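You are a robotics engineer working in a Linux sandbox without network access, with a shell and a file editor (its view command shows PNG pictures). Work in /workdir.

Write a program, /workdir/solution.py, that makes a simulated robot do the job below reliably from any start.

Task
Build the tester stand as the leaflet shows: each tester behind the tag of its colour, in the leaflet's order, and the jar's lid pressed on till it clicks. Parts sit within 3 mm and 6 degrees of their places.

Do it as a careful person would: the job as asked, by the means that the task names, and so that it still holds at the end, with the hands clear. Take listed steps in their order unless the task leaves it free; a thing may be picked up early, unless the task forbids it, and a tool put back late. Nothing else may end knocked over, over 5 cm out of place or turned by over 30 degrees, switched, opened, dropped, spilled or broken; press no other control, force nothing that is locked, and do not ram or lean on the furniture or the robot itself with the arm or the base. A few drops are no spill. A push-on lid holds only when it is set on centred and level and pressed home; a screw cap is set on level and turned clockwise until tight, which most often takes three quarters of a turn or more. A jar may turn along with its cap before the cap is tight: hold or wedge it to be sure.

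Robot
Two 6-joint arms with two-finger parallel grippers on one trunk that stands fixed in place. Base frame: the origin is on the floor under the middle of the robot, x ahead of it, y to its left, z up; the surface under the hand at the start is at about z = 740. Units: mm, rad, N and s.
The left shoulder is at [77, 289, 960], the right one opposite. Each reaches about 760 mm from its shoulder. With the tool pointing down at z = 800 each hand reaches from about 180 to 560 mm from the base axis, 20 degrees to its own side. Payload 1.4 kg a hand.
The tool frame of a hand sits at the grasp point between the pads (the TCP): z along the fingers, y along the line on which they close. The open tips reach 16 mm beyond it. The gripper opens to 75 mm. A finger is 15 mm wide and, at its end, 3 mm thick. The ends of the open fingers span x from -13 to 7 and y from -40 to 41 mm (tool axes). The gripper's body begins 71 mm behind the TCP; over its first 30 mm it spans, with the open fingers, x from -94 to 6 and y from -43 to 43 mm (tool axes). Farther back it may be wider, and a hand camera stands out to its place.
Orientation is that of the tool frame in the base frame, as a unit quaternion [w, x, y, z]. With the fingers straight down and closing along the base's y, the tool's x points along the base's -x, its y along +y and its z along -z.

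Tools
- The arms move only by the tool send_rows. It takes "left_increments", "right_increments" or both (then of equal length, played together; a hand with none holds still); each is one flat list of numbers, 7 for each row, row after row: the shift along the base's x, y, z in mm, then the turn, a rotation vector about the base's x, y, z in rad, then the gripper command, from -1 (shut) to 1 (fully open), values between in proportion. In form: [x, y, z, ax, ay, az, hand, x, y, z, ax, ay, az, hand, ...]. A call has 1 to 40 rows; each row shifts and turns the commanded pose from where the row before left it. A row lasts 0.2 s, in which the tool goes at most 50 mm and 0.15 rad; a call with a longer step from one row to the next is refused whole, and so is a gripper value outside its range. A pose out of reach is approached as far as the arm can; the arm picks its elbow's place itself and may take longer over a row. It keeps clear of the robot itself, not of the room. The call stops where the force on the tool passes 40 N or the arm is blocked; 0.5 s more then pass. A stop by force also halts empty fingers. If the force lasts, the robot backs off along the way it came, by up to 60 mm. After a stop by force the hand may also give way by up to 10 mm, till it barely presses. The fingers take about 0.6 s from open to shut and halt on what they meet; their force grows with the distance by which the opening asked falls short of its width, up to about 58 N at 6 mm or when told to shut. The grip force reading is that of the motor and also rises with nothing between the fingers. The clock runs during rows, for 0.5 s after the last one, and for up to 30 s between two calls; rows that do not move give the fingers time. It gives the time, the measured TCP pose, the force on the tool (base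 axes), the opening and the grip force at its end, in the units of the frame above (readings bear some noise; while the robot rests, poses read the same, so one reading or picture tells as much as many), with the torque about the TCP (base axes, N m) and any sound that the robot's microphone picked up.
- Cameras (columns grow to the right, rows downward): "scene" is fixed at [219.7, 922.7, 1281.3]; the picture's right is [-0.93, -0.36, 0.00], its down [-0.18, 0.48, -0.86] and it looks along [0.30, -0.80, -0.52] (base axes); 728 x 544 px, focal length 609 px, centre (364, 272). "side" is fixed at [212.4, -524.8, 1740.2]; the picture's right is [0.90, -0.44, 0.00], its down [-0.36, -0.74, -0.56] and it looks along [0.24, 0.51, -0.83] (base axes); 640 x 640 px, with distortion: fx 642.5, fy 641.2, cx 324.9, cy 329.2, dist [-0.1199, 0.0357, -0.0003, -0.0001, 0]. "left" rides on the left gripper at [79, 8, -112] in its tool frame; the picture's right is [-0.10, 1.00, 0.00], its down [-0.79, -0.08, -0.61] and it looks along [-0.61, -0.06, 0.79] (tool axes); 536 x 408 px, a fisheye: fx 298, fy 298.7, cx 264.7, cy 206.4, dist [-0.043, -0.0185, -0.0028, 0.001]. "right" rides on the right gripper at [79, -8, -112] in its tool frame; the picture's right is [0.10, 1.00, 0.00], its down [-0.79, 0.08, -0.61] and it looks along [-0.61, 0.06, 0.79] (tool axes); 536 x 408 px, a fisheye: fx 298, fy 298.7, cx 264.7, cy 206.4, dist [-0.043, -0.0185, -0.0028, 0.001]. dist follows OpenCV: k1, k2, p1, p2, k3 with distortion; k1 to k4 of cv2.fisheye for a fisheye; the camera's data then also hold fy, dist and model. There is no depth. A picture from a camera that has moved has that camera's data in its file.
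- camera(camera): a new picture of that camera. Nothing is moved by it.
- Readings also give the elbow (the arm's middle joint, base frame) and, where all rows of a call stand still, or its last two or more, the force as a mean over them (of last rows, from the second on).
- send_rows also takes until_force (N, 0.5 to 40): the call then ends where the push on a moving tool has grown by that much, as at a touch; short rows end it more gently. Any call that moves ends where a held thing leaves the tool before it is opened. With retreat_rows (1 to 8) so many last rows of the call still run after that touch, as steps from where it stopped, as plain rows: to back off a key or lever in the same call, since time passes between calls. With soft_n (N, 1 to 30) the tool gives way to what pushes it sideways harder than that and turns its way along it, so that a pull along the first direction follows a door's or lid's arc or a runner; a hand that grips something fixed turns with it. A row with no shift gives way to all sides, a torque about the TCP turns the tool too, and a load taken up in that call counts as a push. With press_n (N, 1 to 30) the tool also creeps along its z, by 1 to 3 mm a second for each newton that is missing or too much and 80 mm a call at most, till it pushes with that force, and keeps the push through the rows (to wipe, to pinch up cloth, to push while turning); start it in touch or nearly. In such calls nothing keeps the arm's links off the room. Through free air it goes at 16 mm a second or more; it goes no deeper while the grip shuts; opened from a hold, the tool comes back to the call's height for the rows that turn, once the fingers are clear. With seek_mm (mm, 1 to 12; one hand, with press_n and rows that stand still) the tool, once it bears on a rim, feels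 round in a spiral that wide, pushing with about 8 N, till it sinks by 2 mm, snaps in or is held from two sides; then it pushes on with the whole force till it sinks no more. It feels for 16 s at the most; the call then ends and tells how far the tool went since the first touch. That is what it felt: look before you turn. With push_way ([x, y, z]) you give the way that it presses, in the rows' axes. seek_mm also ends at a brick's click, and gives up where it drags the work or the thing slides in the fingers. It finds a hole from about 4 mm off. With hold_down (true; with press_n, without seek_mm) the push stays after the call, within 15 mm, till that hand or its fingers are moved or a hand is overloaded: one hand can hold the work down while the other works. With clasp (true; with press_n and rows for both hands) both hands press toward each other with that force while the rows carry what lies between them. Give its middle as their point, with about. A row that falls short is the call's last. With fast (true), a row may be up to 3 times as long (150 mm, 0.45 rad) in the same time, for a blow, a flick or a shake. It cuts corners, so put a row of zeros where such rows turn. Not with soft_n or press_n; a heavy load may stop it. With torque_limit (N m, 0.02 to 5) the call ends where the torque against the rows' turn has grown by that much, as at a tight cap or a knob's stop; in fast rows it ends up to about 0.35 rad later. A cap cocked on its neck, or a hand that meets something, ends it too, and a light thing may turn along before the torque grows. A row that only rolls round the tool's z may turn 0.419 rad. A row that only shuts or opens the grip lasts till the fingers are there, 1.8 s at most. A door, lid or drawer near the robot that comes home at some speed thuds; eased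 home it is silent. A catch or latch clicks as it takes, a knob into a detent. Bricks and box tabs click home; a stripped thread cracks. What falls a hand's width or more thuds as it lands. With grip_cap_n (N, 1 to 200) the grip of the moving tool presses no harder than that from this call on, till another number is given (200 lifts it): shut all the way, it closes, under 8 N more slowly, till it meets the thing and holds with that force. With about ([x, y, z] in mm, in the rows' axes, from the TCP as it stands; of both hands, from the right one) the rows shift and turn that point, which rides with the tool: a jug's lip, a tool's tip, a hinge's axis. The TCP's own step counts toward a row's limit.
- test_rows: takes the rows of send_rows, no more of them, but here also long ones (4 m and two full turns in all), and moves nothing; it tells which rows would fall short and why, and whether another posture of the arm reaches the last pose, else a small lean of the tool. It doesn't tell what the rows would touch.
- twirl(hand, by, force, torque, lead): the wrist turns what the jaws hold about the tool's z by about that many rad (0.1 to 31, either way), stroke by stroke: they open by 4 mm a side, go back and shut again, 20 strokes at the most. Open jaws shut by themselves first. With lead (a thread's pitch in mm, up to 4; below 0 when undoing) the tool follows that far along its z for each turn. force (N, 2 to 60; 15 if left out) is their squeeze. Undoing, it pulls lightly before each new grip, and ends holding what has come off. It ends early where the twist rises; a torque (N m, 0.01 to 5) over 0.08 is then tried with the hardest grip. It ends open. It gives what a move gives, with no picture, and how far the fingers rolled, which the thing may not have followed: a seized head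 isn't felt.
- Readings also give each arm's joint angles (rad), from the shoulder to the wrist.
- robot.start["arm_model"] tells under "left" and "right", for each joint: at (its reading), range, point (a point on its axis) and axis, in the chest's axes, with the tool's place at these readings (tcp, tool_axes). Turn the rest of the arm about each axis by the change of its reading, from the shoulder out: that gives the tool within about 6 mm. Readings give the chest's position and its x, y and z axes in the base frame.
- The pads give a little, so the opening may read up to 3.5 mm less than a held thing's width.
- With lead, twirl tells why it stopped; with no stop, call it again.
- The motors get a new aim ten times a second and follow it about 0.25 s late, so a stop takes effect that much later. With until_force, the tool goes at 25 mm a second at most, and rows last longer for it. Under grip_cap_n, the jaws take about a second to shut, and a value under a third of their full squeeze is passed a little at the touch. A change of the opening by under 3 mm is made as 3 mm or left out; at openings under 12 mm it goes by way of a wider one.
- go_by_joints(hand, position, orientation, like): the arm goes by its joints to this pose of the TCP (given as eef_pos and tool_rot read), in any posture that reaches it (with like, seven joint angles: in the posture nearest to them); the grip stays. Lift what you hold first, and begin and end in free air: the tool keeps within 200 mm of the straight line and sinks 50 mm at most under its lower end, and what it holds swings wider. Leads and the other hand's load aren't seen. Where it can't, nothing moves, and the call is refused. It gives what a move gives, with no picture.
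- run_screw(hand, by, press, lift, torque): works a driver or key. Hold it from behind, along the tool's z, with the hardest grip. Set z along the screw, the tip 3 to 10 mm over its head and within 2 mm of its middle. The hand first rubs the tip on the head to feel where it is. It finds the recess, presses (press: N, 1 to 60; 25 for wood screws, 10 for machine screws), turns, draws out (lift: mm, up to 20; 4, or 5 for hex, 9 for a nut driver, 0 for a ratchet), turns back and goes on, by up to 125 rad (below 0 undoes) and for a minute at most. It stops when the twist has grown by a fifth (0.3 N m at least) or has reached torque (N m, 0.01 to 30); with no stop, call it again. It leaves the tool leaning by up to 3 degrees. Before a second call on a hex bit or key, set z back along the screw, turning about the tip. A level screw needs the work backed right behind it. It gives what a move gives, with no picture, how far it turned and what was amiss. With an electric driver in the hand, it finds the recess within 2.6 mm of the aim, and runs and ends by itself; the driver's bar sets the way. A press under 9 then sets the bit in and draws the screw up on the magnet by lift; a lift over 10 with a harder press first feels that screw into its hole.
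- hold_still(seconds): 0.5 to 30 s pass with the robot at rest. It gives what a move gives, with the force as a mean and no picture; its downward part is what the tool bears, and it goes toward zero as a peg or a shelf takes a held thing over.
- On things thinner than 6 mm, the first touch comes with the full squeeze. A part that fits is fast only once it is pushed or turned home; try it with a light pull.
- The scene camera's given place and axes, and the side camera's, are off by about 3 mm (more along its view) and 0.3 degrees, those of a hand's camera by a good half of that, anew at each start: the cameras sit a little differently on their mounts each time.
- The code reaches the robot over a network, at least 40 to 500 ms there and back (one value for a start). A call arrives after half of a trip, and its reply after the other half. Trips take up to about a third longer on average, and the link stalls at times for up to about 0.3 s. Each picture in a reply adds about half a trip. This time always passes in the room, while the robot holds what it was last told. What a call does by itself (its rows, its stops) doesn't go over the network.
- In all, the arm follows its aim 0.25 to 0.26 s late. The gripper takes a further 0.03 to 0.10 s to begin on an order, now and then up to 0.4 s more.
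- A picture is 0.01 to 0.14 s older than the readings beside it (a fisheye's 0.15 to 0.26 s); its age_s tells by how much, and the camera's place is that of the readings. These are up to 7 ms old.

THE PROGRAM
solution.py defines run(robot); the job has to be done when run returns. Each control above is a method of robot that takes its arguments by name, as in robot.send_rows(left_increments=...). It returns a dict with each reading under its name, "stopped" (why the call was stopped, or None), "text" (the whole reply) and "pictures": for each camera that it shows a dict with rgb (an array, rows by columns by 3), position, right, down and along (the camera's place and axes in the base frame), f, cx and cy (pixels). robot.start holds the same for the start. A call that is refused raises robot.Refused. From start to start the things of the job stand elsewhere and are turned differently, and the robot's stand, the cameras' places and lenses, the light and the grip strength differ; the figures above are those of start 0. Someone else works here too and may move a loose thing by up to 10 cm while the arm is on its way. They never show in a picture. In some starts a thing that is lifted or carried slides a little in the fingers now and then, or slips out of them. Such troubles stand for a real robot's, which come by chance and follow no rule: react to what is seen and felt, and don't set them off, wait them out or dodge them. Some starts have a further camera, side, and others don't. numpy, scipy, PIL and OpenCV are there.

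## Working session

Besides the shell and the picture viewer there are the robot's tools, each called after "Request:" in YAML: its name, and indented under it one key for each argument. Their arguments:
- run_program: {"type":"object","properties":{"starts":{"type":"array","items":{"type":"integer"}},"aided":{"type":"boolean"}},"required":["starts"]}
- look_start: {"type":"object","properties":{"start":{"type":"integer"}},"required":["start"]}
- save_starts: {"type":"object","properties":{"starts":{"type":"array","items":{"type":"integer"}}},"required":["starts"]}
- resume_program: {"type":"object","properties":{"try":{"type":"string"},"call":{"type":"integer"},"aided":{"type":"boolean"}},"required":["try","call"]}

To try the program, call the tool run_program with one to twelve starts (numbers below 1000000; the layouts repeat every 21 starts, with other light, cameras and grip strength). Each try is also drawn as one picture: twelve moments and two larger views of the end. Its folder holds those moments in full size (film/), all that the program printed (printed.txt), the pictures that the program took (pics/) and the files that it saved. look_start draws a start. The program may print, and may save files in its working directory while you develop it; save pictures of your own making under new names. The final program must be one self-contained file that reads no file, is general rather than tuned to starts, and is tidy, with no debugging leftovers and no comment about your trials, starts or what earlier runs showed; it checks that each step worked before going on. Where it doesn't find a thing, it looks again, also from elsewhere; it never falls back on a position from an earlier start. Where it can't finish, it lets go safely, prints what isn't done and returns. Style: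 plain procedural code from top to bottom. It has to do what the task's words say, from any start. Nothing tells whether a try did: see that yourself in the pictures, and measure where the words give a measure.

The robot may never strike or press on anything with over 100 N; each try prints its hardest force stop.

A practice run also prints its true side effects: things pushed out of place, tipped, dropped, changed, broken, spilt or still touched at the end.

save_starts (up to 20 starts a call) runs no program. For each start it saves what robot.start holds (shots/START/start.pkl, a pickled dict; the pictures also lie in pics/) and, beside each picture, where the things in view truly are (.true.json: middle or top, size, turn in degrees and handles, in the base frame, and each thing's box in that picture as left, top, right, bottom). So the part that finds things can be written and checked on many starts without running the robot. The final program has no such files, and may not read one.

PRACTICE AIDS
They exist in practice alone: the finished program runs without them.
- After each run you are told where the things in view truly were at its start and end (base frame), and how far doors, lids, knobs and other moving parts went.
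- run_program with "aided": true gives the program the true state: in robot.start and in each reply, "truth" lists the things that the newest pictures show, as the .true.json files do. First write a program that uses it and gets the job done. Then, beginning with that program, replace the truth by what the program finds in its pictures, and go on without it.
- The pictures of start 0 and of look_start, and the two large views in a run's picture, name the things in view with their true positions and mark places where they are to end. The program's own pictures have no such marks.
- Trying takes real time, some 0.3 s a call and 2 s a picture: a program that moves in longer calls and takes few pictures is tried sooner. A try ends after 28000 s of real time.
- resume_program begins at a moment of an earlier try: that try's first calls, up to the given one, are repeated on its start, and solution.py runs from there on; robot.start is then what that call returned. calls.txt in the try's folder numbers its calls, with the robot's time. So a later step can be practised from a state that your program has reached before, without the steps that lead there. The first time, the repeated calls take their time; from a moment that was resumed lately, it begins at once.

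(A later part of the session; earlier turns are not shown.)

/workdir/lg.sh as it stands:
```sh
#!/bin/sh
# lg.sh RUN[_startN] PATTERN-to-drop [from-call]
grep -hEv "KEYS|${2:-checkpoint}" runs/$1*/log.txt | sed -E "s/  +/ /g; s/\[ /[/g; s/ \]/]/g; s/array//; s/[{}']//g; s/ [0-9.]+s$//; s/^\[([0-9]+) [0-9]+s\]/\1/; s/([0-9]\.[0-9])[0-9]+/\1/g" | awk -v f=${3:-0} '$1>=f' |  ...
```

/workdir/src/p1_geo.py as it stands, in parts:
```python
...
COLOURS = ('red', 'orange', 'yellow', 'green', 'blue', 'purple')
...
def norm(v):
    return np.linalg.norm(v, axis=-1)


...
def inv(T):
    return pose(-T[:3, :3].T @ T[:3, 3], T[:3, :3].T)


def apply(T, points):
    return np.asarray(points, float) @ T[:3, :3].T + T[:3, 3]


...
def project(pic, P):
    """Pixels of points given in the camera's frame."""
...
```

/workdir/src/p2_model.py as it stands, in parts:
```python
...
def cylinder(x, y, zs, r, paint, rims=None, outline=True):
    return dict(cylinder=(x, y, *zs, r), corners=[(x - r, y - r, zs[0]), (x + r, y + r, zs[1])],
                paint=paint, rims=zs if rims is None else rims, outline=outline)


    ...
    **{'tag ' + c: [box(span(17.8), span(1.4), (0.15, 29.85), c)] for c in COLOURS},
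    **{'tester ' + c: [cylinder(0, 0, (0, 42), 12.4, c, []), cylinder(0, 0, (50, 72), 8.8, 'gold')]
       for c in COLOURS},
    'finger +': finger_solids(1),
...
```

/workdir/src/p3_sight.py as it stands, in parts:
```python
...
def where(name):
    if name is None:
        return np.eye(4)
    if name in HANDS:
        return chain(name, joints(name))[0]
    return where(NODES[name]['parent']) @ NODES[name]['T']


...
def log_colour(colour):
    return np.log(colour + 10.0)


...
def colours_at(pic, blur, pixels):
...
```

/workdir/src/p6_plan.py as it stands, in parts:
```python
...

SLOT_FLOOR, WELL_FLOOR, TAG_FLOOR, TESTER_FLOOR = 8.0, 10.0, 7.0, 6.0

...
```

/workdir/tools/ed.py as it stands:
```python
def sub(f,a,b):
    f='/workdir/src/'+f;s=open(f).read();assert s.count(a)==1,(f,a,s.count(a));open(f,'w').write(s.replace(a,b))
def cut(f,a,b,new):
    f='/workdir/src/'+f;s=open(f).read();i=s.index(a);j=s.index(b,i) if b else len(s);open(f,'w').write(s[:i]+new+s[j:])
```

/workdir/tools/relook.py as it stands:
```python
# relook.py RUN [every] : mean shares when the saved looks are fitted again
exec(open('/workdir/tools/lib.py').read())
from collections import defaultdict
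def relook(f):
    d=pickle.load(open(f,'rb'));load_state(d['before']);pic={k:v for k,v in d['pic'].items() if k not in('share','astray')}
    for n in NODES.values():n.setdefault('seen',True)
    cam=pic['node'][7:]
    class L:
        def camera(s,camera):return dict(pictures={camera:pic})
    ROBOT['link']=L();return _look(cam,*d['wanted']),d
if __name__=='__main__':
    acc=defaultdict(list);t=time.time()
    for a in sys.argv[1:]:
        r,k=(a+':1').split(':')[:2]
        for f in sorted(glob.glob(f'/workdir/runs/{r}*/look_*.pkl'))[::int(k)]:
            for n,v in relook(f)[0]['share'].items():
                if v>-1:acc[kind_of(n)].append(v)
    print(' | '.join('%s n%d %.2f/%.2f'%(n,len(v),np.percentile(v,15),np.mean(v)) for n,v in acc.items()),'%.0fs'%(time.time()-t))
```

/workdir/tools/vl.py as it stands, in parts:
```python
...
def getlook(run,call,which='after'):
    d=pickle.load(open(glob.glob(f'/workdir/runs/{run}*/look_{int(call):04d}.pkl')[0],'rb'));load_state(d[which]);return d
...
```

```bash
cd /workdir && cat tools/vl.py tools/vr.py tools/lib.py tools/te.py; ./lg.sh 020_start10 "watch|guess|checkpoint" 201 | head -150
```

```text
# vl.py RUN call[:name[:zoom]] ...  -> viz/v.png ; raw crop beside overlay crop
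exec(open('/workdir/tools/lib.py').read())
def getlook(run,call,which='after'):
    d=pickle.load(open(glob.glob(f'/workdir/runs/{run}*/look_{int(call):04d}.pkl')[0],'rb'));load_state(d[which]);return d
def crop(pic,name,size=int(os.environ.get("S",420)),zoom=None,names=None):
    C=where(pic['node']);f=NODES[name]['shape'];px=project(pic,apply(inv(C)@where(name),f['skin']));c=(px.min(0)+px.max(0))/2
    w=zoom or max(50,(px.max(0)-px.min(0)).max()*1.5);k=size/w;o=c-w/2
    M=np.array([[k,0,-k*o[0]],[0,k,-k*o[1]]]);raw=cv2.warpAffine(pic['rgb'][...,::-1],M,(size,size),flags=cv2.INTER_CUBIC)
    raw=(255*(raw/255.)**.8).astype(np.uint8);im=raw.copy()
    s=edge_samples(pic,names or things(),scenery(),2);d,q=find_edges(pic,s,2)
    for u,dd,qq in zip(s['pixel'],d,q):cv2.circle(im,tuple(np.round((u-o)*k*16).astype(int)),16,(0,255,0) if qq>0 and abs(dd)<1 else (0,0,255),-1,cv2.LINE_AA,4)
    if pic.get('model')=='fisheye':raw,im=raw[::-1,::-1],im[::-1,::-1]
    return np.ascontiguousarray(np.vstack([raw,im]))
if __name__=='__main__':
    ims=[]
    for a in sys.argv[2:]:
        a=a.split(':');d=getlook(sys.argv[1],a[0]);name=(a[1] if len(a)>1 and a[1] else d['wanted'][0]).replace('_',' ')
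        im=crop(dict(d['pic']),name,zoom=float(a[2]) if len(a)>2 else None);cv2.putText(im,a[0],(4,16),0,.55,(255,255,255));ims.append(im)
    cv2.imwrite('/workdir/viz/v.png',np.hstack(ims))
# vr.py RUN call[:name[:zoom]] : like vl.py, after fitting again with the present code
exec(open('/workdir/tools/vl.py').read().split("if __name__")[0]);exec(open('/workdir/tools/relook.py').read().split("if __name__")[0].split('\n',2)[2])
ims=[]
for a in sys.argv[2:]:
    a=a.split(':');pic,d=relook(glob.glob(f'/workdir/runs/{sys.argv[1]}*/look_{int(a[0]):04d}.pkl')[0]);name=(a[1] if len(a)>1 and a[1] else d['wanted'][0]).replace('_',' ')
    print(a[0],{k:round(float(v),2) for k,v in pic['share'].items()},six(inv(d['before']['nodes'][name]['T'])@NODES[name]['T']))
    im=crop(pic,name,zoom=float(a[2]) if len(a)>2 else None);cv2.putText(im,a[0],(4,16),0,.55,(255,255,255));ims.append(im)
cv2.imwrite('/workdir/viz/v.png',np.hstack(ims))
import sys,glob,os
sys.path[:0]=['/workdir/tools']
_src=''.join(open(f).read() for f in sorted(glob.glob('/workdir/src/p[0-9]*.py')))+open('/workdir/src/dev.py').read()
exec(compile(_src,'all','exec'))
from mont import mont
def log(*a): print(*a)
def truth(s):
    T={}
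    for f in glob.glob(f'/workdir/shots/{s}/pics/*.true.json'):
        for t in json.load(open(f))['things']: T[(t['name'],tuple(t['centre']))]=t
    return [t for k,t in sorted(T.items())]
class Fake:
    def __init__(s,n): s.start=pickle.load(open(f'/workdir/shots/{n}/start.pkl','rb'))
    def camera(s,camera): return dict(pictures={camera:s.start['pictures'][camera]})
def begin(n,tr=True):
    NODES.clear();ARM.clear();BELIEF['cov']=np.zeros((0,0));connect(Fake(n))
    if tr:from_truth(truth(n))
def draw(eye,at,f=500,size=(420,340),balls=None):
    eye,at=np.array(eye,float),np.array(at,float);z=unit(at-eye);x=unit(np.cross(z,UP));C=pose(eye,np.c_[x,np.cross(z,x),z])
    pic=dict(f=f,cx=size[0]/2,cy=size[1]/2);uv=np.stack(np.meshgrid(np.arange(size[0]),np.arange(size[1])),-1).reshape(-1,2)
    im=cast(list(scenery().values()),eye,sight_line(pic,uv)@C[:3,:3].T)[1].reshape(size[1],size[0],3)[...,::-1].astype(np.uint8).copy()
    for b in ([] if balls is None else balls):
        P=apply(inv(C),b[:3]);cv2.circle(im,tuple(project(pic,P).astype(int)),int(b[3]*f/norm(P)),(0,0,255))
    return im
def worst(balls,skip=()):
    o=[(gap(balls,[(NODES[n]['shape'],where(n))]),n) for n in things() if n not in skip and lineage(n)[-1] not in HANDS]+[(gap(balls,[f]),'furn%d'%k) for k,f in enumerate(FURNITURE)]
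    return [(round(float(a),1),n) for a,n in sorted(o)[:3]]
def pose_arm(h,T,op=None):
    ARM[h]['read']=solve(h,T)[0]-NODES[h]['T']
    if op is not None:ARM[h]['opening']=op
# te.py RUN name call... : error of the believed pose of a part relative to the plinth (seat's axes), against the truth
exec(open('/workdir/tools/vl.py').read().split("if __name__")[0])
name=sys.argv[2].replace('_',' ')
for f in sorted(glob.glob(f'/workdir/runs/{sys.argv[1]}*/look_*.pkl')):
    c=int(f[-8:-4])
    if not int(sys.argv[3])<=c<=int(sys.argv[4]):continue
    d=getlook(sys.argv[1],c);tr=d['truth'];pl=[t for t in tr if 'plinth' in t['name']];me=[t for t in tr if all(w in t['name'] or w.isdigit() for w in name.split())]
    if not pl or not me:print(c,'-');continue
    P=shift(*pl[0]['centre'][:2],TABLE)@turn(z=pl[0]['yaw']);f=NODES[name]['shape'];mid=apply(inv(where('plinth'))@where(name),(f['low']+f['high'])/2)
    t=min(me,key=lambda t:norm(apply(inv(P),t['centre'])-mid));A=leverage(name)-leverage('plinth');A=np.linalg.inv(twist(where(name)))@A
    print(c,d['pic']['node'][7:],round(d['pic']['share'].get(name,-9),2),'belief-true',(mid-apply(inv(P),t['centre'])).round(1),'sigma',np.sqrt(np.diag(A@BELIEF['cov']@A.T))[:3].round(1),'tilt',t['tilt'],six(inv(seat_of(name))@where(name)).round(1),'base',six(NODES[BASES[name]]['T']@inv(PLACES.get(BASES[name],np.eye(4))))[:3].round(1))
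201 look left plinth: 0.9, right tray: 0.8, left tray: 0.7, board: 0.9
201 DONE board [-0.2 0.8 -0.0 0.3 0.2 -0.2] lean 0.3 (([0.2, -0.2 , 0. , -0.]), 0)
201 PICK tag red [8.7 9.7 9.9] [0. 0. 28.] 50.0
203 look right right tray: 0.8, plinth: 0.9, tag red: 1.0
207 look right right tray: 0.7, plinth: 0.9, tag red: 1.0
211 shut [0.1 0.2 0.3 0.0 -0.1 0.1] 34.9
216 look right plinth: 0.9, left tray: 0.9, tag red: 1.0
218 look left plinth: 0.8, right tray: 0.8, left tray: 0.9, tag red: 0.7
219 look right plinth: 0.9, left tray: 0.9, tag red: 0.8
222 aimed [0.2 0.0 -0.0 0.0 0.0 -0.0]
223 pressed [0.3 1.3 -1.0 -0.0 -0.2 -0.1] -0.9
225 relaxed [0.8 2.0 0.5 0.4 -0.2 -0.1]
228 look left plinth: 0.8, right tray: 0.8, left tray: 0.9, tag red: 0.9
229 look right plinth: 0.9, left tray: 0.9, tag red: 0.9
229 DONE tag red [0.8 1.2 -0.1 0.4 -0.3 -0.1] lean -0.0 (([1.1, 0.4, 0. , 0.]), 0)
229 PICK tag orange [8.2 9.9 9.2] [0. 0. 28.] 50.0
231 look right right tray: 0.7, tag orange: 1.0
233 look right right tray: 0.6, tag orange: 1.0
236 shut [0.2 -0.1 0.0 -0.1 0.1 -0.0] 34.9
239 look right plinth: 0.9, left tray: 0.8, tag orange: 1.0
241 look left plinth: 0.7, right tray: 0.8, left tray: 0.9, tag orange: 0.7
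242 look right plinth: 0.9, left tray: 0.9, tag orange: 0.9
245 aimed [0.9 -1.3 -0.9 -0.4 -0.2 -0.2]
246 pressed [4.4 8.6 7.8 2.1 -0.6 -0.3] 8.1
247 wiggled [-1.7 7.2 8.4 2.0 -0.0 0.4] 8.5
251 look left plinth: 0.7, right tray: 0.8, left tray: 0.9, tag orange: 0.7
252 look right plinth: 0.9, left tray: 0.9, tag orange: 0.9
255 aimed [-2.0 -1.0 -1.5 -0.2 0.2 0.2]
256 pressed [5.8 8.8 7.8 2.0 -0.8 -0.8] 8.1
257 wiggled [-0.4 7.7 8.9 2.1 -0.1 0.2] 9.0
261 look left plinth: 0.7, right tray: 0.8, left tray: 0.9, tag orange: 0.7
262 look right plinth: 0.9, left tray: 0.8, tag orange: 0.9
265 aimed [-0.6 1.3 0.5 0.2 -0.0 -0.0]
266 pressed [6.9 8.0 6.9 1.5 -0.9 -0.7] 7.3
267 wiggled [-0.8 5.8 8.6 1.5 -0.1 0.1] 8.7
269 TROUBLE the tag orange does not go in
271 look right plinth: 0.9, left tray: 0.9, tag orange: 0.9
273 look left plinth: 0.7, right tray: 0.8, left tray: 0.9, tag orange: 0.8
274 look right plinth: 0.9, left tray: 0.9, tag orange: 0.9
277 aimed [-1.1 -1.3 0.5 -0.4 0.1 -0.1]
278 pressed [6.3 8.2 7.5 2.1 -0.5 -0.7] 7.8
279 wiggled [1. 8.1 8.2 2.3 -0.0 -0.1] 8.3
283 look left plinth: 0.7, right tray: 0.8, left tray: 0.9, tag orange: 0.7
284 look right plinth: 0.9, left tray: 0.9, tag orange: 0.9
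287 aimed [-0.5 0.8 0.9 -0. -0.0 0.0]
288 pressed [1.6 0.4 1.5 0.1 -0.4 0.7] 1.7
289 wiggled [-1.9 -0.4 -0.7 0.0 -0.0 0.5] -0.7
291 relaxed [3.8 0.6 1.3 0.3 0.0 0.6]
294 look left plinth: 0.8, right tray: 0.8, left tray: 0.9, tag orange: 0.6
295 look right plinth: 0.9, left tray: 0.9, tag orange: 0.9
295 DONE tag orange [0.8 0.1 0.8 3.5 -2.6 0.1] lean 0.2 (([0.1, -0.4 , 0. , 0.]), 5)
295 PICK tag yellow [8.1 9.7 9.2] [0. 0. 28.] 50.0
297 look right right tray: 0.7, plinth: 0.9, tag yellow: 0.9
299 look right right tray: 0.7, plinth: 0.9, tag yellow: 0.9
303 shut [-1.5 0.5 -0.2 0.0 -0.2 -0.1] 34.9
306 look right plinth: 0.9, left tray: 0.9, tag yellow: 1.0
308 look left plinth: 0.7, right tray: 0.8, left tray: 0.9, tag yellow: 0.8
309 look right plinth: 0.8, left tray: 0.8, tag yellow: 0.8
312 aimed [-0.6 0.0 0.3 0.0 -0.0 -0.0]
313 pressed [6.9 7.9 5.1 1.6 -0.7 -0.6] 5.4
314 wiggled [-2.4 4.0 6.3 1.2 0.7 -0.] 6.6
318 look left plinth: 0.7, right tray: 0.9, left tray: 0.9, tag yellow: 0.8
319 look right plinth: 0.8, left tray: 0.9, tag yellow: 0.8
322 aimed [0.1 -0.0 -0.3 0. -0.0 -0.0]
323 pressed [6.7 8.4 6.7 1.8 -0.6 -0.6] 7.0
324 wiggled [-2.8 5.5 8.3 1.7 0.5 0.3] 8.6
328 look left plinth: 0.7, right tray: 0.9, left tray: 0.9, tag yellow: 0.8
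329 look right plinth: 0.8, left tray: 0.9, tag yellow: 0.9
332 aimed [-1.1 -1.2 -0.5 -0.4 0.0 0.0]
333 pressed [2.3 2.8 5.9 0.5 -0.5 -0.0] 6.1
334 wiggled [1.5 2.9 5.8 0.8 -0.3 0.2] 6.0
336 TROUBLE the tag yellow does not go in
338 look right plinth: 0.8, left tray: 0.8, tag yellow: 0.9
340 look left plinth: 0.7, right tray: 0.8, left tray: 0.9, tag yellow: 0.8
341 look right plinth: 0.8, left tray: 0.9, tag yellow: 0.9
344 aimed [-0.0 -0.4 -1.0 -0.2 0.0 -0.1]
345 pressed [4.5 9.6 7.7 2.3 -0.2 -0.0] 7.9
346 wiggled [-0.1 8.3 8.1 2.2 0.4 -0.3] 8.4
350 look left plinth: 0.7, right tray: 0.9, left tray: 0.9, tag yellow: 1.0
351 look right plinth: 0.8, left tray: 0.9, tag yellow: 0.9
354 aimed [0.6 -0.4 -0.5 -0.1 -0.2 0.0]
355 pressed [6. 5.8 6.9 1.5 -0.4 -0.7] 7.1
356 wiggled [-0.6 6.8 7.4 2. 0.3 0.3] 7.6
360 look left plinth: 0.7, right tray: 0.8, left tray: 0.9, tag yellow: 0.9
361 look right plinth: 0.9, left tray: 0.9, tag yellow: 0.9
363 aimed [0.0 0.0 -0.0 0.1 -0.1 -0.0]
364 pressed [6.1 9.9 8.0 2.3 -0.5 -0.6] 8.2
365 wiggled [-4.9 3.3 8.7 1.3 0.8 0.6] 9.0
367 TROUBLE the tag yellow does not go in
369 look right plinth: 0.9, left tray: 0.9, tag yellow: 0.9
371 look left plinth: 0.7, right tray: 0.9, left tray: 0.9, tag yellow: 0.8
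372 look right plinth: 0.8, left tray: 0.9, tag yellow: 0.8
375 aimed [-0.2 1.6 5.2 0.5 -0.0 0.1]
376 pressed [4.9 9.7 9.2 2.5 -0.4 -0.5] 9.4
377 wiggled [-1.9 10.7 9.1 2.7 0.3 0.7] 9.3
381 look left plinth: 0.8, right tray: 0.8, left tray: 0.9, tag yellow: 0.9
382 look right plinth: 0.9, left tray: 0.9, tag yellow: 0.8
385 aimed [-0.2 0.2 0.0 0.2 0.0 0.0]
386 pressed [5.8 9.2 9.4 2.2 -0.6 -0.6] 9.7
387 wiggled [-0.6 10.0 9.4 2.4 0.3 0.1] 9.6
391 look left plinth: 0.8, right tray: 0.9, left tray: 0.9, tag yellow: 0.8
392 look right plinth: 0.8, left tray: 0.9, tag yellow: 0.9
395 aimed [-1.3 0.0 0.2 -0.1 -0.0 0.0]
396 pressed [5.4 9.8 8.1 2.5 -0.5 -0.5] 8.4
397 wiggled [-1.1 9.6 7.9 2.3 0.4 0.4] 8.2
399 TROUBLE the tag yellow does not go in
401 look right plinth: 0.8, left tray: 0.8, tag yellow: 0.9
403 look left plinth: 0.7, right tray: 0.9, left tray: 0.9, tag yellow: 0.8
404 look right plinth: 0.8, left tray: 0.9, tag yellow: 0.9
407 aimed [-0.2 -0.1 -3.2 -0.2 -0.0 0.1]
408 pressed [6.2 8.0 6.5 1.8 -0.7 -0.5] 6.8
409 wiggled [-0.8 8.2 7.2 1.9 0.2 0.1] 7.4
413 look left plinth: 0.7, right tray: 0.9, left tray: 0.9, tag yellow: 0.9
415 look right plinth: 0.8, left tray: 0.9, tag yellow: 0.9
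418 aimed [-0.6 0.4 1.3 0.2 0.0 0.2]
419 pressed [7.1 9.1 8.1 2.5 -0.7 -0.8] 8.4
420 wiggled [0.2 8.8 8.3 2.2 0.2 0.1] 8.5
424 look left plinth: 0.7, right tray: 0.9, left tray: 0.9, tag yellow: 0.7
425 look right plinth: 0.8, left tray: 0.9, tag yellow: 0.9
428 aimed [1.0 -0.3 -3.0 0.9 -0.1 -0.1]
429 pressed [6.1 7.4 5.8 1.7 -0.6 -0.2] 6.1
430 wiggled [-0.0 6.5 7.2 1.5 0.1 -0.1] 7.3
432 TROUBLE the tag yellow does not go in
434 look right plinth: 0.8, left tray: 0.9, tag yellow: 0.8
436 look left plinth: 0.8, right tray: 0.8, left tray: 0.9, tag yellow: 0.8
437 look right plinth: 0.8, left tray: 0.9, tag yellow: 0.9
440 aimed [-1.4 2.2 4.6 0.6 -0.1 0.1]
441 pressed [7.1 7.5 5.0 1.9 -0.7 -0.5] 5.3
442 wiggled [0.3 7.1 6.0 1.9 0.3 -0.2] 6.3
446 look left plinth: 0.8, right tray: 0.8, left tray: 0.9, tag yellow: 0.8
447 look right plinth: 0.8, left tray: 0.9, tag yellow: 0.9
448 aimed [0.5 -0.2 0.4 -0.0 -0.2 -0.0]
449 pressed [3.7 6.1 6.9 1.5 -0.2 -0.4] 7.1
450 wiggled [-1.4 7.1 7.1 1.8 -0.0 0.7] 7.2
454 look left plinth: 0.8, right tray: 0.8, left tray: 0.9, tag yellow: 0.7
455 look right plinth: 0.8, left tray: 0.9, tag yellow: 0.9
456 aimed [0.4 -0.0 -0.3 -0.0 -0.2 -0.2]
457 pressed [5.9 8.5 7.7 2.0 -0.7 -0.3] 8.1
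458 wiggled [-0.0 7.9 8.7 2.2 -0.1 0.5] 8.8
460 TROUBLE the tag yellow does not go in
462 look right plinth: 0.8, left tray: 0.8, tag yellow: 0.9
464 look left plinth: 0.8, right tray: 0.8, left tray: 0.9, tag yellow: 0.7
466 look right plinth: 0.8, left tray: 0.9, tag yellow: 0.9
469 aimed [-0.2 0.0 1.9 0.0 0. -0.1]
470 pressed [0.7 2.1 7.8 0.6 0.3 -0.2] 7.9
471 wiggled [0.5 2.1 7.7 0.7 0.1 -0.3] 7.8
475 look left plinth: 0.7, right tray: 0.8, left tray: 0.9, tag yellow: -1.0
476 look right plinth: 0.8, left tray: 0.9, tag yellow: 0.8
479 aimed [0.9 -1.1 -2.0 -0.3 -0.0 -0.1]
480 pressed [0.3 2.6 7.9 0.6 -0.1 0.0] 8.0
```

```bash
cd /workdir && cp -r src bak/src_c && cat > /tmp/e1.py <<'EOF'
exec(open('/workdir/tools/ed.py').read())
sub('p2_model.py',"""    **{'tester ' + c: [cylinder(0, 0, (0, 42), 12.4, c, []), cylinder(0, 0, (50, 72), 8.8, 'gold')]
       for c in COLOURS},""","""    **{'tester ' + c: [cylinder(0, 0, (0, 50), 11.9, 'glass', [], False), cylinder(0, 0, (16, 40), 12.4, c),
                       cylinder(0, 0, (50, 72), 8.8, 'gold')] for c in COLOURS},""")
sub('p6_plan.py',"8.0, 10.0, 7.0, 6.0","8.0, 10.0, 7.0, 4.0")
EOF
python /tmp/e1.py && cat tools/relook.py && ./lg.sh 020_start10 "watch|guess|checkpoint" 571 | head -70; S=380 python tools/vr.py 020_start10 573 586 596 649
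```

```text
# relook.py RUN [every] : mean shares when the saved looks are fitted again
exec(open('/workdir/tools/lib.py').read())
from collections import defaultdict
def relook(f):
    d=pickle.load(open(f,'rb'));load_state(d['before']);pic={k:v for k,v in d['pic'].items() if k not in('share','astray')}
    for n in NODES.values():n.setdefault('seen',True)
    cam=pic['node'][7:]
    class L:
        def camera(s,camera):return dict(pictures={camera:pic})
    ROBOT['link']=L();return _look(cam,*d['wanted']),d
if __name__=='__main__':
    acc=defaultdict(list);t=time.time()
    for a in sys.argv[1:]:
        r,k=(a+':1').split(':')[:2]
        for f in sorted(glob.glob(f'/workdir/runs/{r}*/look_*.pkl'))[::int(k)]:
            for n,v in relook(f)[0]['share'].items():
                if v>-1:acc[kind_of(n)].append(v)
    print(' | '.join('%s n%d %.2f/%.2f'%(n,len(v),np.percentile(v,15),np.mean(v)) for n,v in acc.items()),'%.0fs'%(time.time()-t))
571 look right plinth: 0.8, left tray: 0.9, right tray: 0.5, tag purple: 0.9
571 DONE tag purple [0.2 -0.1 -0.2 -0.3 0.1 -0.4] lean -0.0 None
571 PICK tester red [9.4 10. 9.9] [0. 0. 64.] 50.0
573 look right right tray: 0.9, tester red: 0.9
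576 look right right tray: 0.9, tester red: 0.9
579 shut [-1.8 1.0 -0.6 -0.0 -0.1 -0.0] 16.6
583 look right plinth: 0.9, left tray: 0.9, tester red: 0.5
585 look left plinth: 0.8, left tray: 0.8, right tray: 0.8, tester red: 0.8
586 look right plinth: 0.9, left tray: 0.9, tester red: 0.6
589 aimed [-0.4 1.7 1.3 0.2 0.1 0.1]
590 pressed [-0.9 -0.6 -2.2 -0.2 0.0 0.1] -2.2
592 relaxed [-1.5 2.1 -0.9 0.7 -0.2 0.1]
595 look left plinth: 0.8, right tray: 0.9, left tray: 0.9, tester red: 0.7
596 look right plinth: 0.9, left tray: 0.9, tester red: 0.9
596 DONE tester red [0.1 1.7 -2.6 0.9 0.1 0.1] lean -0.1 (([0.0, 0.2, -2. , -7.]), 0)
596 PICK tester orange [9.4 10. 9.9] [0. 0. 64.] 50.0
598 look right right tray: 0.9, left tray: 0.9, tester orange: 0.9
600 look right right tray: 0.9, left tray: 0.8, tester orange: 0.9
605 shut [-2.3 0.1 -0.4 -0.5 -0.6 0.0] 15.6
610 look right plinth: 0.9, left tray: 0.9, tester orange: 0.7
612 look left plinth: 0.7, right tray: 0.8, left tray: 0.9, tester orange: 0.6
613 look right plinth: 0.8, left tray: 0.9, tester orange: 0.8
616 aimed [1.4 1.7 -0.1 0.4 -0.0 -0.0]
617 pressed [-0.7 -4.6 -2.6 -1. 0.2 -0.0] -2.4
619 relaxed [-0.0 -2.1 -1.0 -0.0 0.0 -0.1]
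622 look left plinth: 0.8, right tray: 0.8, left tray: 0.9, tester orange: 0.7
623 look right plinth: 0.8, left tray: 0.9, tester orange: 0.8
623 DONE tester orange [0.0 -0.7 -1.8 -1.3 0.2 -0.1] lean 0.1 (([0.6, 0.6 , -2. , -18.]), 0)
623 PICK tester yellow [9.5 10. 10.] [0. 0. 64.] 50.0
625 look right right tray: 0.9, tester yellow: 0.9
627 look right right tray: 0.9, tester yellow: 0.9
629 shut [-1.8 -0.6 -1.5 -0.0 -0.4 0.1] 16.6
632 look right plinth: 0.8, left tray: 0.9, tester yellow: 0.8
634 look left plinth: 0.7, right tray: 0.8, left tray: 0.9, tester yellow: 0.8
635 look right plinth: 0.8, left tray: 0.9, tester yellow: 0.9
638 aimed [-0.3 -0.3 -0.3 -0.1 -0.2 -0.1]
639 pressed [-0.7 -5.1 -3.6 -1.0 0.2 0.0] -3.4
641 relaxed [-0.5 -2.2 -1.4 -0.2 -0.1 -0.0]
644 look left plinth: 0.7, right tray: 0.8, left tray: 0.9, tester yellow: 0.7
645 look right plinth: 0.8, left tray: 0.9, tester yellow: 0.8
645 DONE tester yellow [-0.0 -1.2 -4.9 0.1 0.1 -0.0] lean 0.1 (([-0.1, 1.1, -2. , -14.]), 0)
645 PICK tester green [11.9 10. 9.9] [0. 0. 64.] 25.0
647 look right right tray: 0.8, tester green: 0.9
649 look right right tray: 0.9, tester green: 0.9
653 shut [2.4 0.1 0.5 -0. 0.3 0.0] 23.5
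655 TROUBLE the fingers missed the tester green
655 PICK tester green [11.9 10. 9.9] [0. 0. 64.] 25.0
657 look right right tray: 0.9, tester green: 0.9
659 look right right tray: 0.9, tester green: 0.8
664 shut [3.5 0.0 0.3 -0.0 0.5 -0.0] 23.4
666 TROUBLE the fingers missed the tester green
666 PICK tester green [11.9 10. 9.9] [0. 0. 64.] 25.0
668 look right right tray: 0.9, tester green: 0.9
670 look right right tray: 0.9, tester green: 0.9
674 shut [-0.2 0.1 -1.0 -0.0 -0.1 -0.0] 23.4
676 TROUBLE the fingers missed the tester green
676 PICK tester green [11.9 10. 9.9] [0. 0. 64.] 25.0
678 look right right tray: 0.9, tester green: 0.9
680 look right right tray: 0.9, tester green: 0.9
683 shut [3.6 -0.0 0.5 -0.0 0.5 0.0] 23.5
685 TROUBLE the fingers missed the tester green
685 PICK tester green [11.9 10. 9.9] [0. 0. 64.] 25.0
687 look right right tray: 0.9, tester green: 0.9
689 look right right tray: 0.9, tester green: 0.9
694 shut [2.2 -0.6 -0.8 0. 0.2 -0.0] 23.4
696 TROUBLE the fingers missed the tester green
696 PICK tester green [11.9 10. 9.9] [0. 0. 64.] 25.0
698 look right right tray: 0.9, tester green: 0.9
700 look right right tray: 0.9, tester green: 0.9
705 shut [3.0 -1.2 0.4 0.0 0.6 0.1] 23.4
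573 {'right tray': 0.81, 'tester red': 0.8} [-0.03 -0.03 -0.01  0.   -0.    0.  ]
586 {'plinth': 0.93, 'left tray': 0.95, 'tester red': 0.61} [-2.81  0.26  1.69  0.14  1.93 -0.05]
596 {'plinth': 0.9, 'left tray': 0.92, 'tester red': 0.94} [ 1.64  0.26 -0.16  3.82  1.89  0.01]
649 {'right tray': 0.91, 'tester green': 0.75} [ 0.05  0.03 -0.01  0.01 -0.    0.  ]
```

View /workdir/viz/v.png

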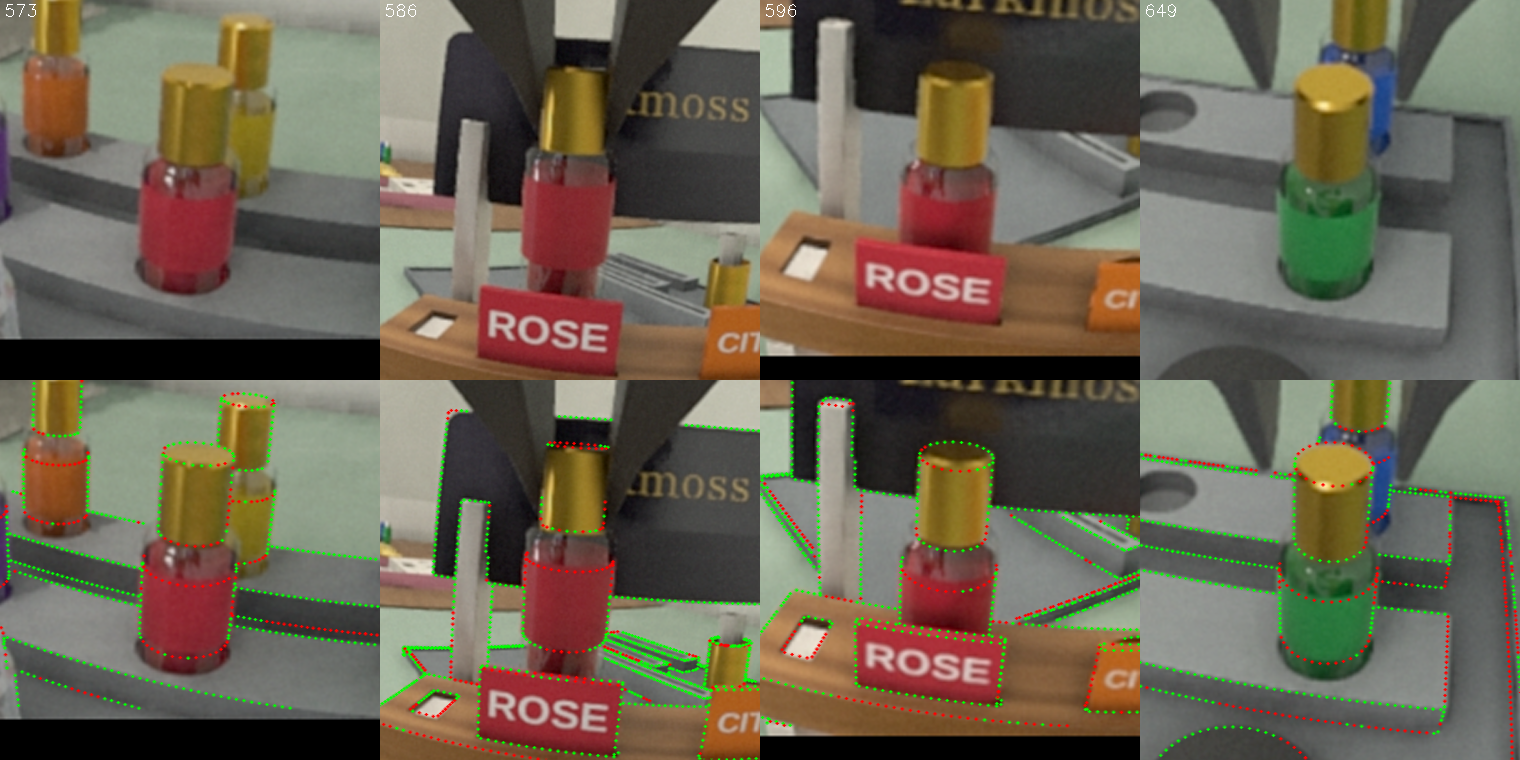

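```bash
cd /workdir && cat > tools/t30.py <<'EOF'
# edge strength along z for rings on testers, and along r for outlines
exec(open('/workdir/tools/vl.py').read().split("if __name__")[0])
zs=np.arange(4,78,0.5);acc={r:[] for r in (8.8,12.4)};rs=np.arange(7,15,.25);accr={z:[] for z in (6,12,25,35,45,60)}
for c in (573,576,598,600,625,627,647,649,583,586,610,613,632,635):
    d=getlook('020_start10',c);pic=dict(d['pic']);n=d['wanted'][0];W=where(n);C=where(pic['node']);e=apply(inv(W),C[:3,3]);a0=np.arctan2(e[1],e[0])
    row=[]
    for r in acc:
        a=a0+np.linspace(-.7,.7,15);P=np.stack([np.c_[r*np.cos(a),r*np.sin(a),0*a+z] for z in zs]);px=project(pic,apply(inv(C)@W,P))
        col=log_colour(colours_at(pic,.7,px)).mean(1);g=norm(col[2:]-col[:-2]);acc[r].append(g)
        pk=[(round(zs[1+k],1),round(float(g[k]),2)) for k in range(1,len(g)-1) if g[k]>g[k-1] and g[k]>=g[k+1] and g[k]>.12 and ((r<10)==(zs[1+k]>47))]
        row+=pk
    print(c,n[7:10],'eye z',round(e[2]),[(float(a),b) for a,b in sorted(row)])
    o=[]
    for z in accr:
        w=[]
        for sg in(-1,1):
            a=a0+sg*np.arccos(11/norm(e[:2]));P=np.stack([np.c_[np.full(5,r*np.cos(a)),np.full(5,r*np.sin(a)),z+np.linspace(-2,2,5)] for r in rs]);col=log_colour(colours_at(pic,.7,project(pic,apply(inv(C)@W,P)))).mean(1);g=norm(col[2:]-col[:-2]);w.append(rs[1+g.argmax()])
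        o.append(np.mean(w))
    print('     r',np.array(o))
EOF
python tools/t30.py
```

```text
573 red eye z 128 [(10.0, 0.66), (12.5, 0.13), (42.0, 0.18), (49.0, 0.37), (72.5, 0.44)]
     r [11.88 12.88 12.62 12.75 12.62  8.25]
576 red eye z 100 [(5.5, 0.14), (10.0, 0.81), (12.5, 0.16), (41.5, 0.23), (45.5, 0.18), (47.0, 0.14), (50.0, 0.33), (71.0, 0.39), (72.0, 0.88)]
     r [11.88 12.88 13.25 13.25 12.75  8.5 ]
598 ora eye z 127 [(10.0, 0.63), (18.0, 0.15), (41.5, 0.19), (49.0, 0.31), (71.5, 0.4)]
     r [11.75 12.75 12.25 12.12 12.12  8.25]
600 ora eye z 90 [(6.5, 0.27), (10.5, 0.68), (18.0, 0.12), (41.5, 0.26), (45.5, 0.18), (50.5, 0.32), (71.5, 0.45), (73.0, 1.07), (76.0, 0.33)]
     r [10.88 13.5  12.5  12.5  12.25  8.25]
625 yel eye z 128 [(10.0, 0.52), (13.0, 0.13), (18.0, 0.18), (41.0, 0.17), (49.5, 0.36), (71.5, 0.42)]
     r [11.88 12.   11.88 11.75 12.12  8.25]
627 yel eye z 100 [(5.0, 0.2), (9.5, 0.57), (13.0, 0.13), (17.5, 0.28), (19.0, 0.12), (41.0, 0.21), (45.0, 0.17), (47.0, 0.16), (50.0, 0.41), (71.0, 0.58), (72.0, 1.1), (74.5, 0.15)]
     r [11.88 10.5  12.12 12.   12.38  8.38]
647 gre eye z 185 [(8.5, 0.43), (41.5, 0.32), (46.0, 0.33), (50.0, 0.21), (68.0, 0.13), (70.0, 0.73), (73.0, 0.17)]
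     r [12.88 13.12 11.88 12.5  10.5   8.75]
649 gre eye z 158 [(9.0, 0.56), (17.0, 0.14), (41.5, 0.26), (46.0, 0.22), (50.5, 0.27), (70.5, 0.62)]
     r [12.75 13.5  11.88 13.38 10.5  11.  ]
583 red eye z 77 [(7.5, 0.66), (18.5, 0.15), (42.5, 0.21), (50.0, 0.45), (72.5, 1.47)]
     r [ 9.88 11.   13.38 13.5  11.75  8.88]
586 red eye z 81 [(7.0, 0.14), (9.5, 0.5), (18.0, 0.13), (42.0, 0.21), (48.0, 0.14), (50.0, 0.51), (73.0, 1.02)]
     r [10.12 10.   12.38 13.38 11.88  8.38]
610 ora eye z 67 [(6.5, 0.26), (10.5, 0.46), (41.0, 0.3), (44.5, 0.26), (49.5, 0.55), (72.0, 1.83)]
     r [10.88 12.   13.   13.25 11.12 11.5 ]
613 ora eye z 78 [(7.5, 0.3), (9.5, 0.71), (18.5, 0.18), (41.5, 0.31), (50.0, 0.43), (71.0, 0.6), (72.5, 1.77), (74.5, 2.48)]
     r [10.88  9.88 12.25 13.25 10.88  9.38]
632 yel eye z 68 [(6.5, 0.21), (10.0, 0.34), (20.0, 0.12), (42.0, 0.24), (48.5, 0.26), (50.0, 0.45), (72.0, 1.67)]
     r [10.88 10.   13.   13.12 10.62  8.12]
635 yel eye z 68 [(12.0, 0.26), (14.0, 0.8), (19.0, 0.31), (42.0, 0.32), (45.0, 0.24), (48.5, 0.23), (50.0, 0.54), (71.5, 0.65), (72.5, 0.69), (74.0, 1.5)]
     r [11.12 12.   12.   13.25 12.    8.25]
```

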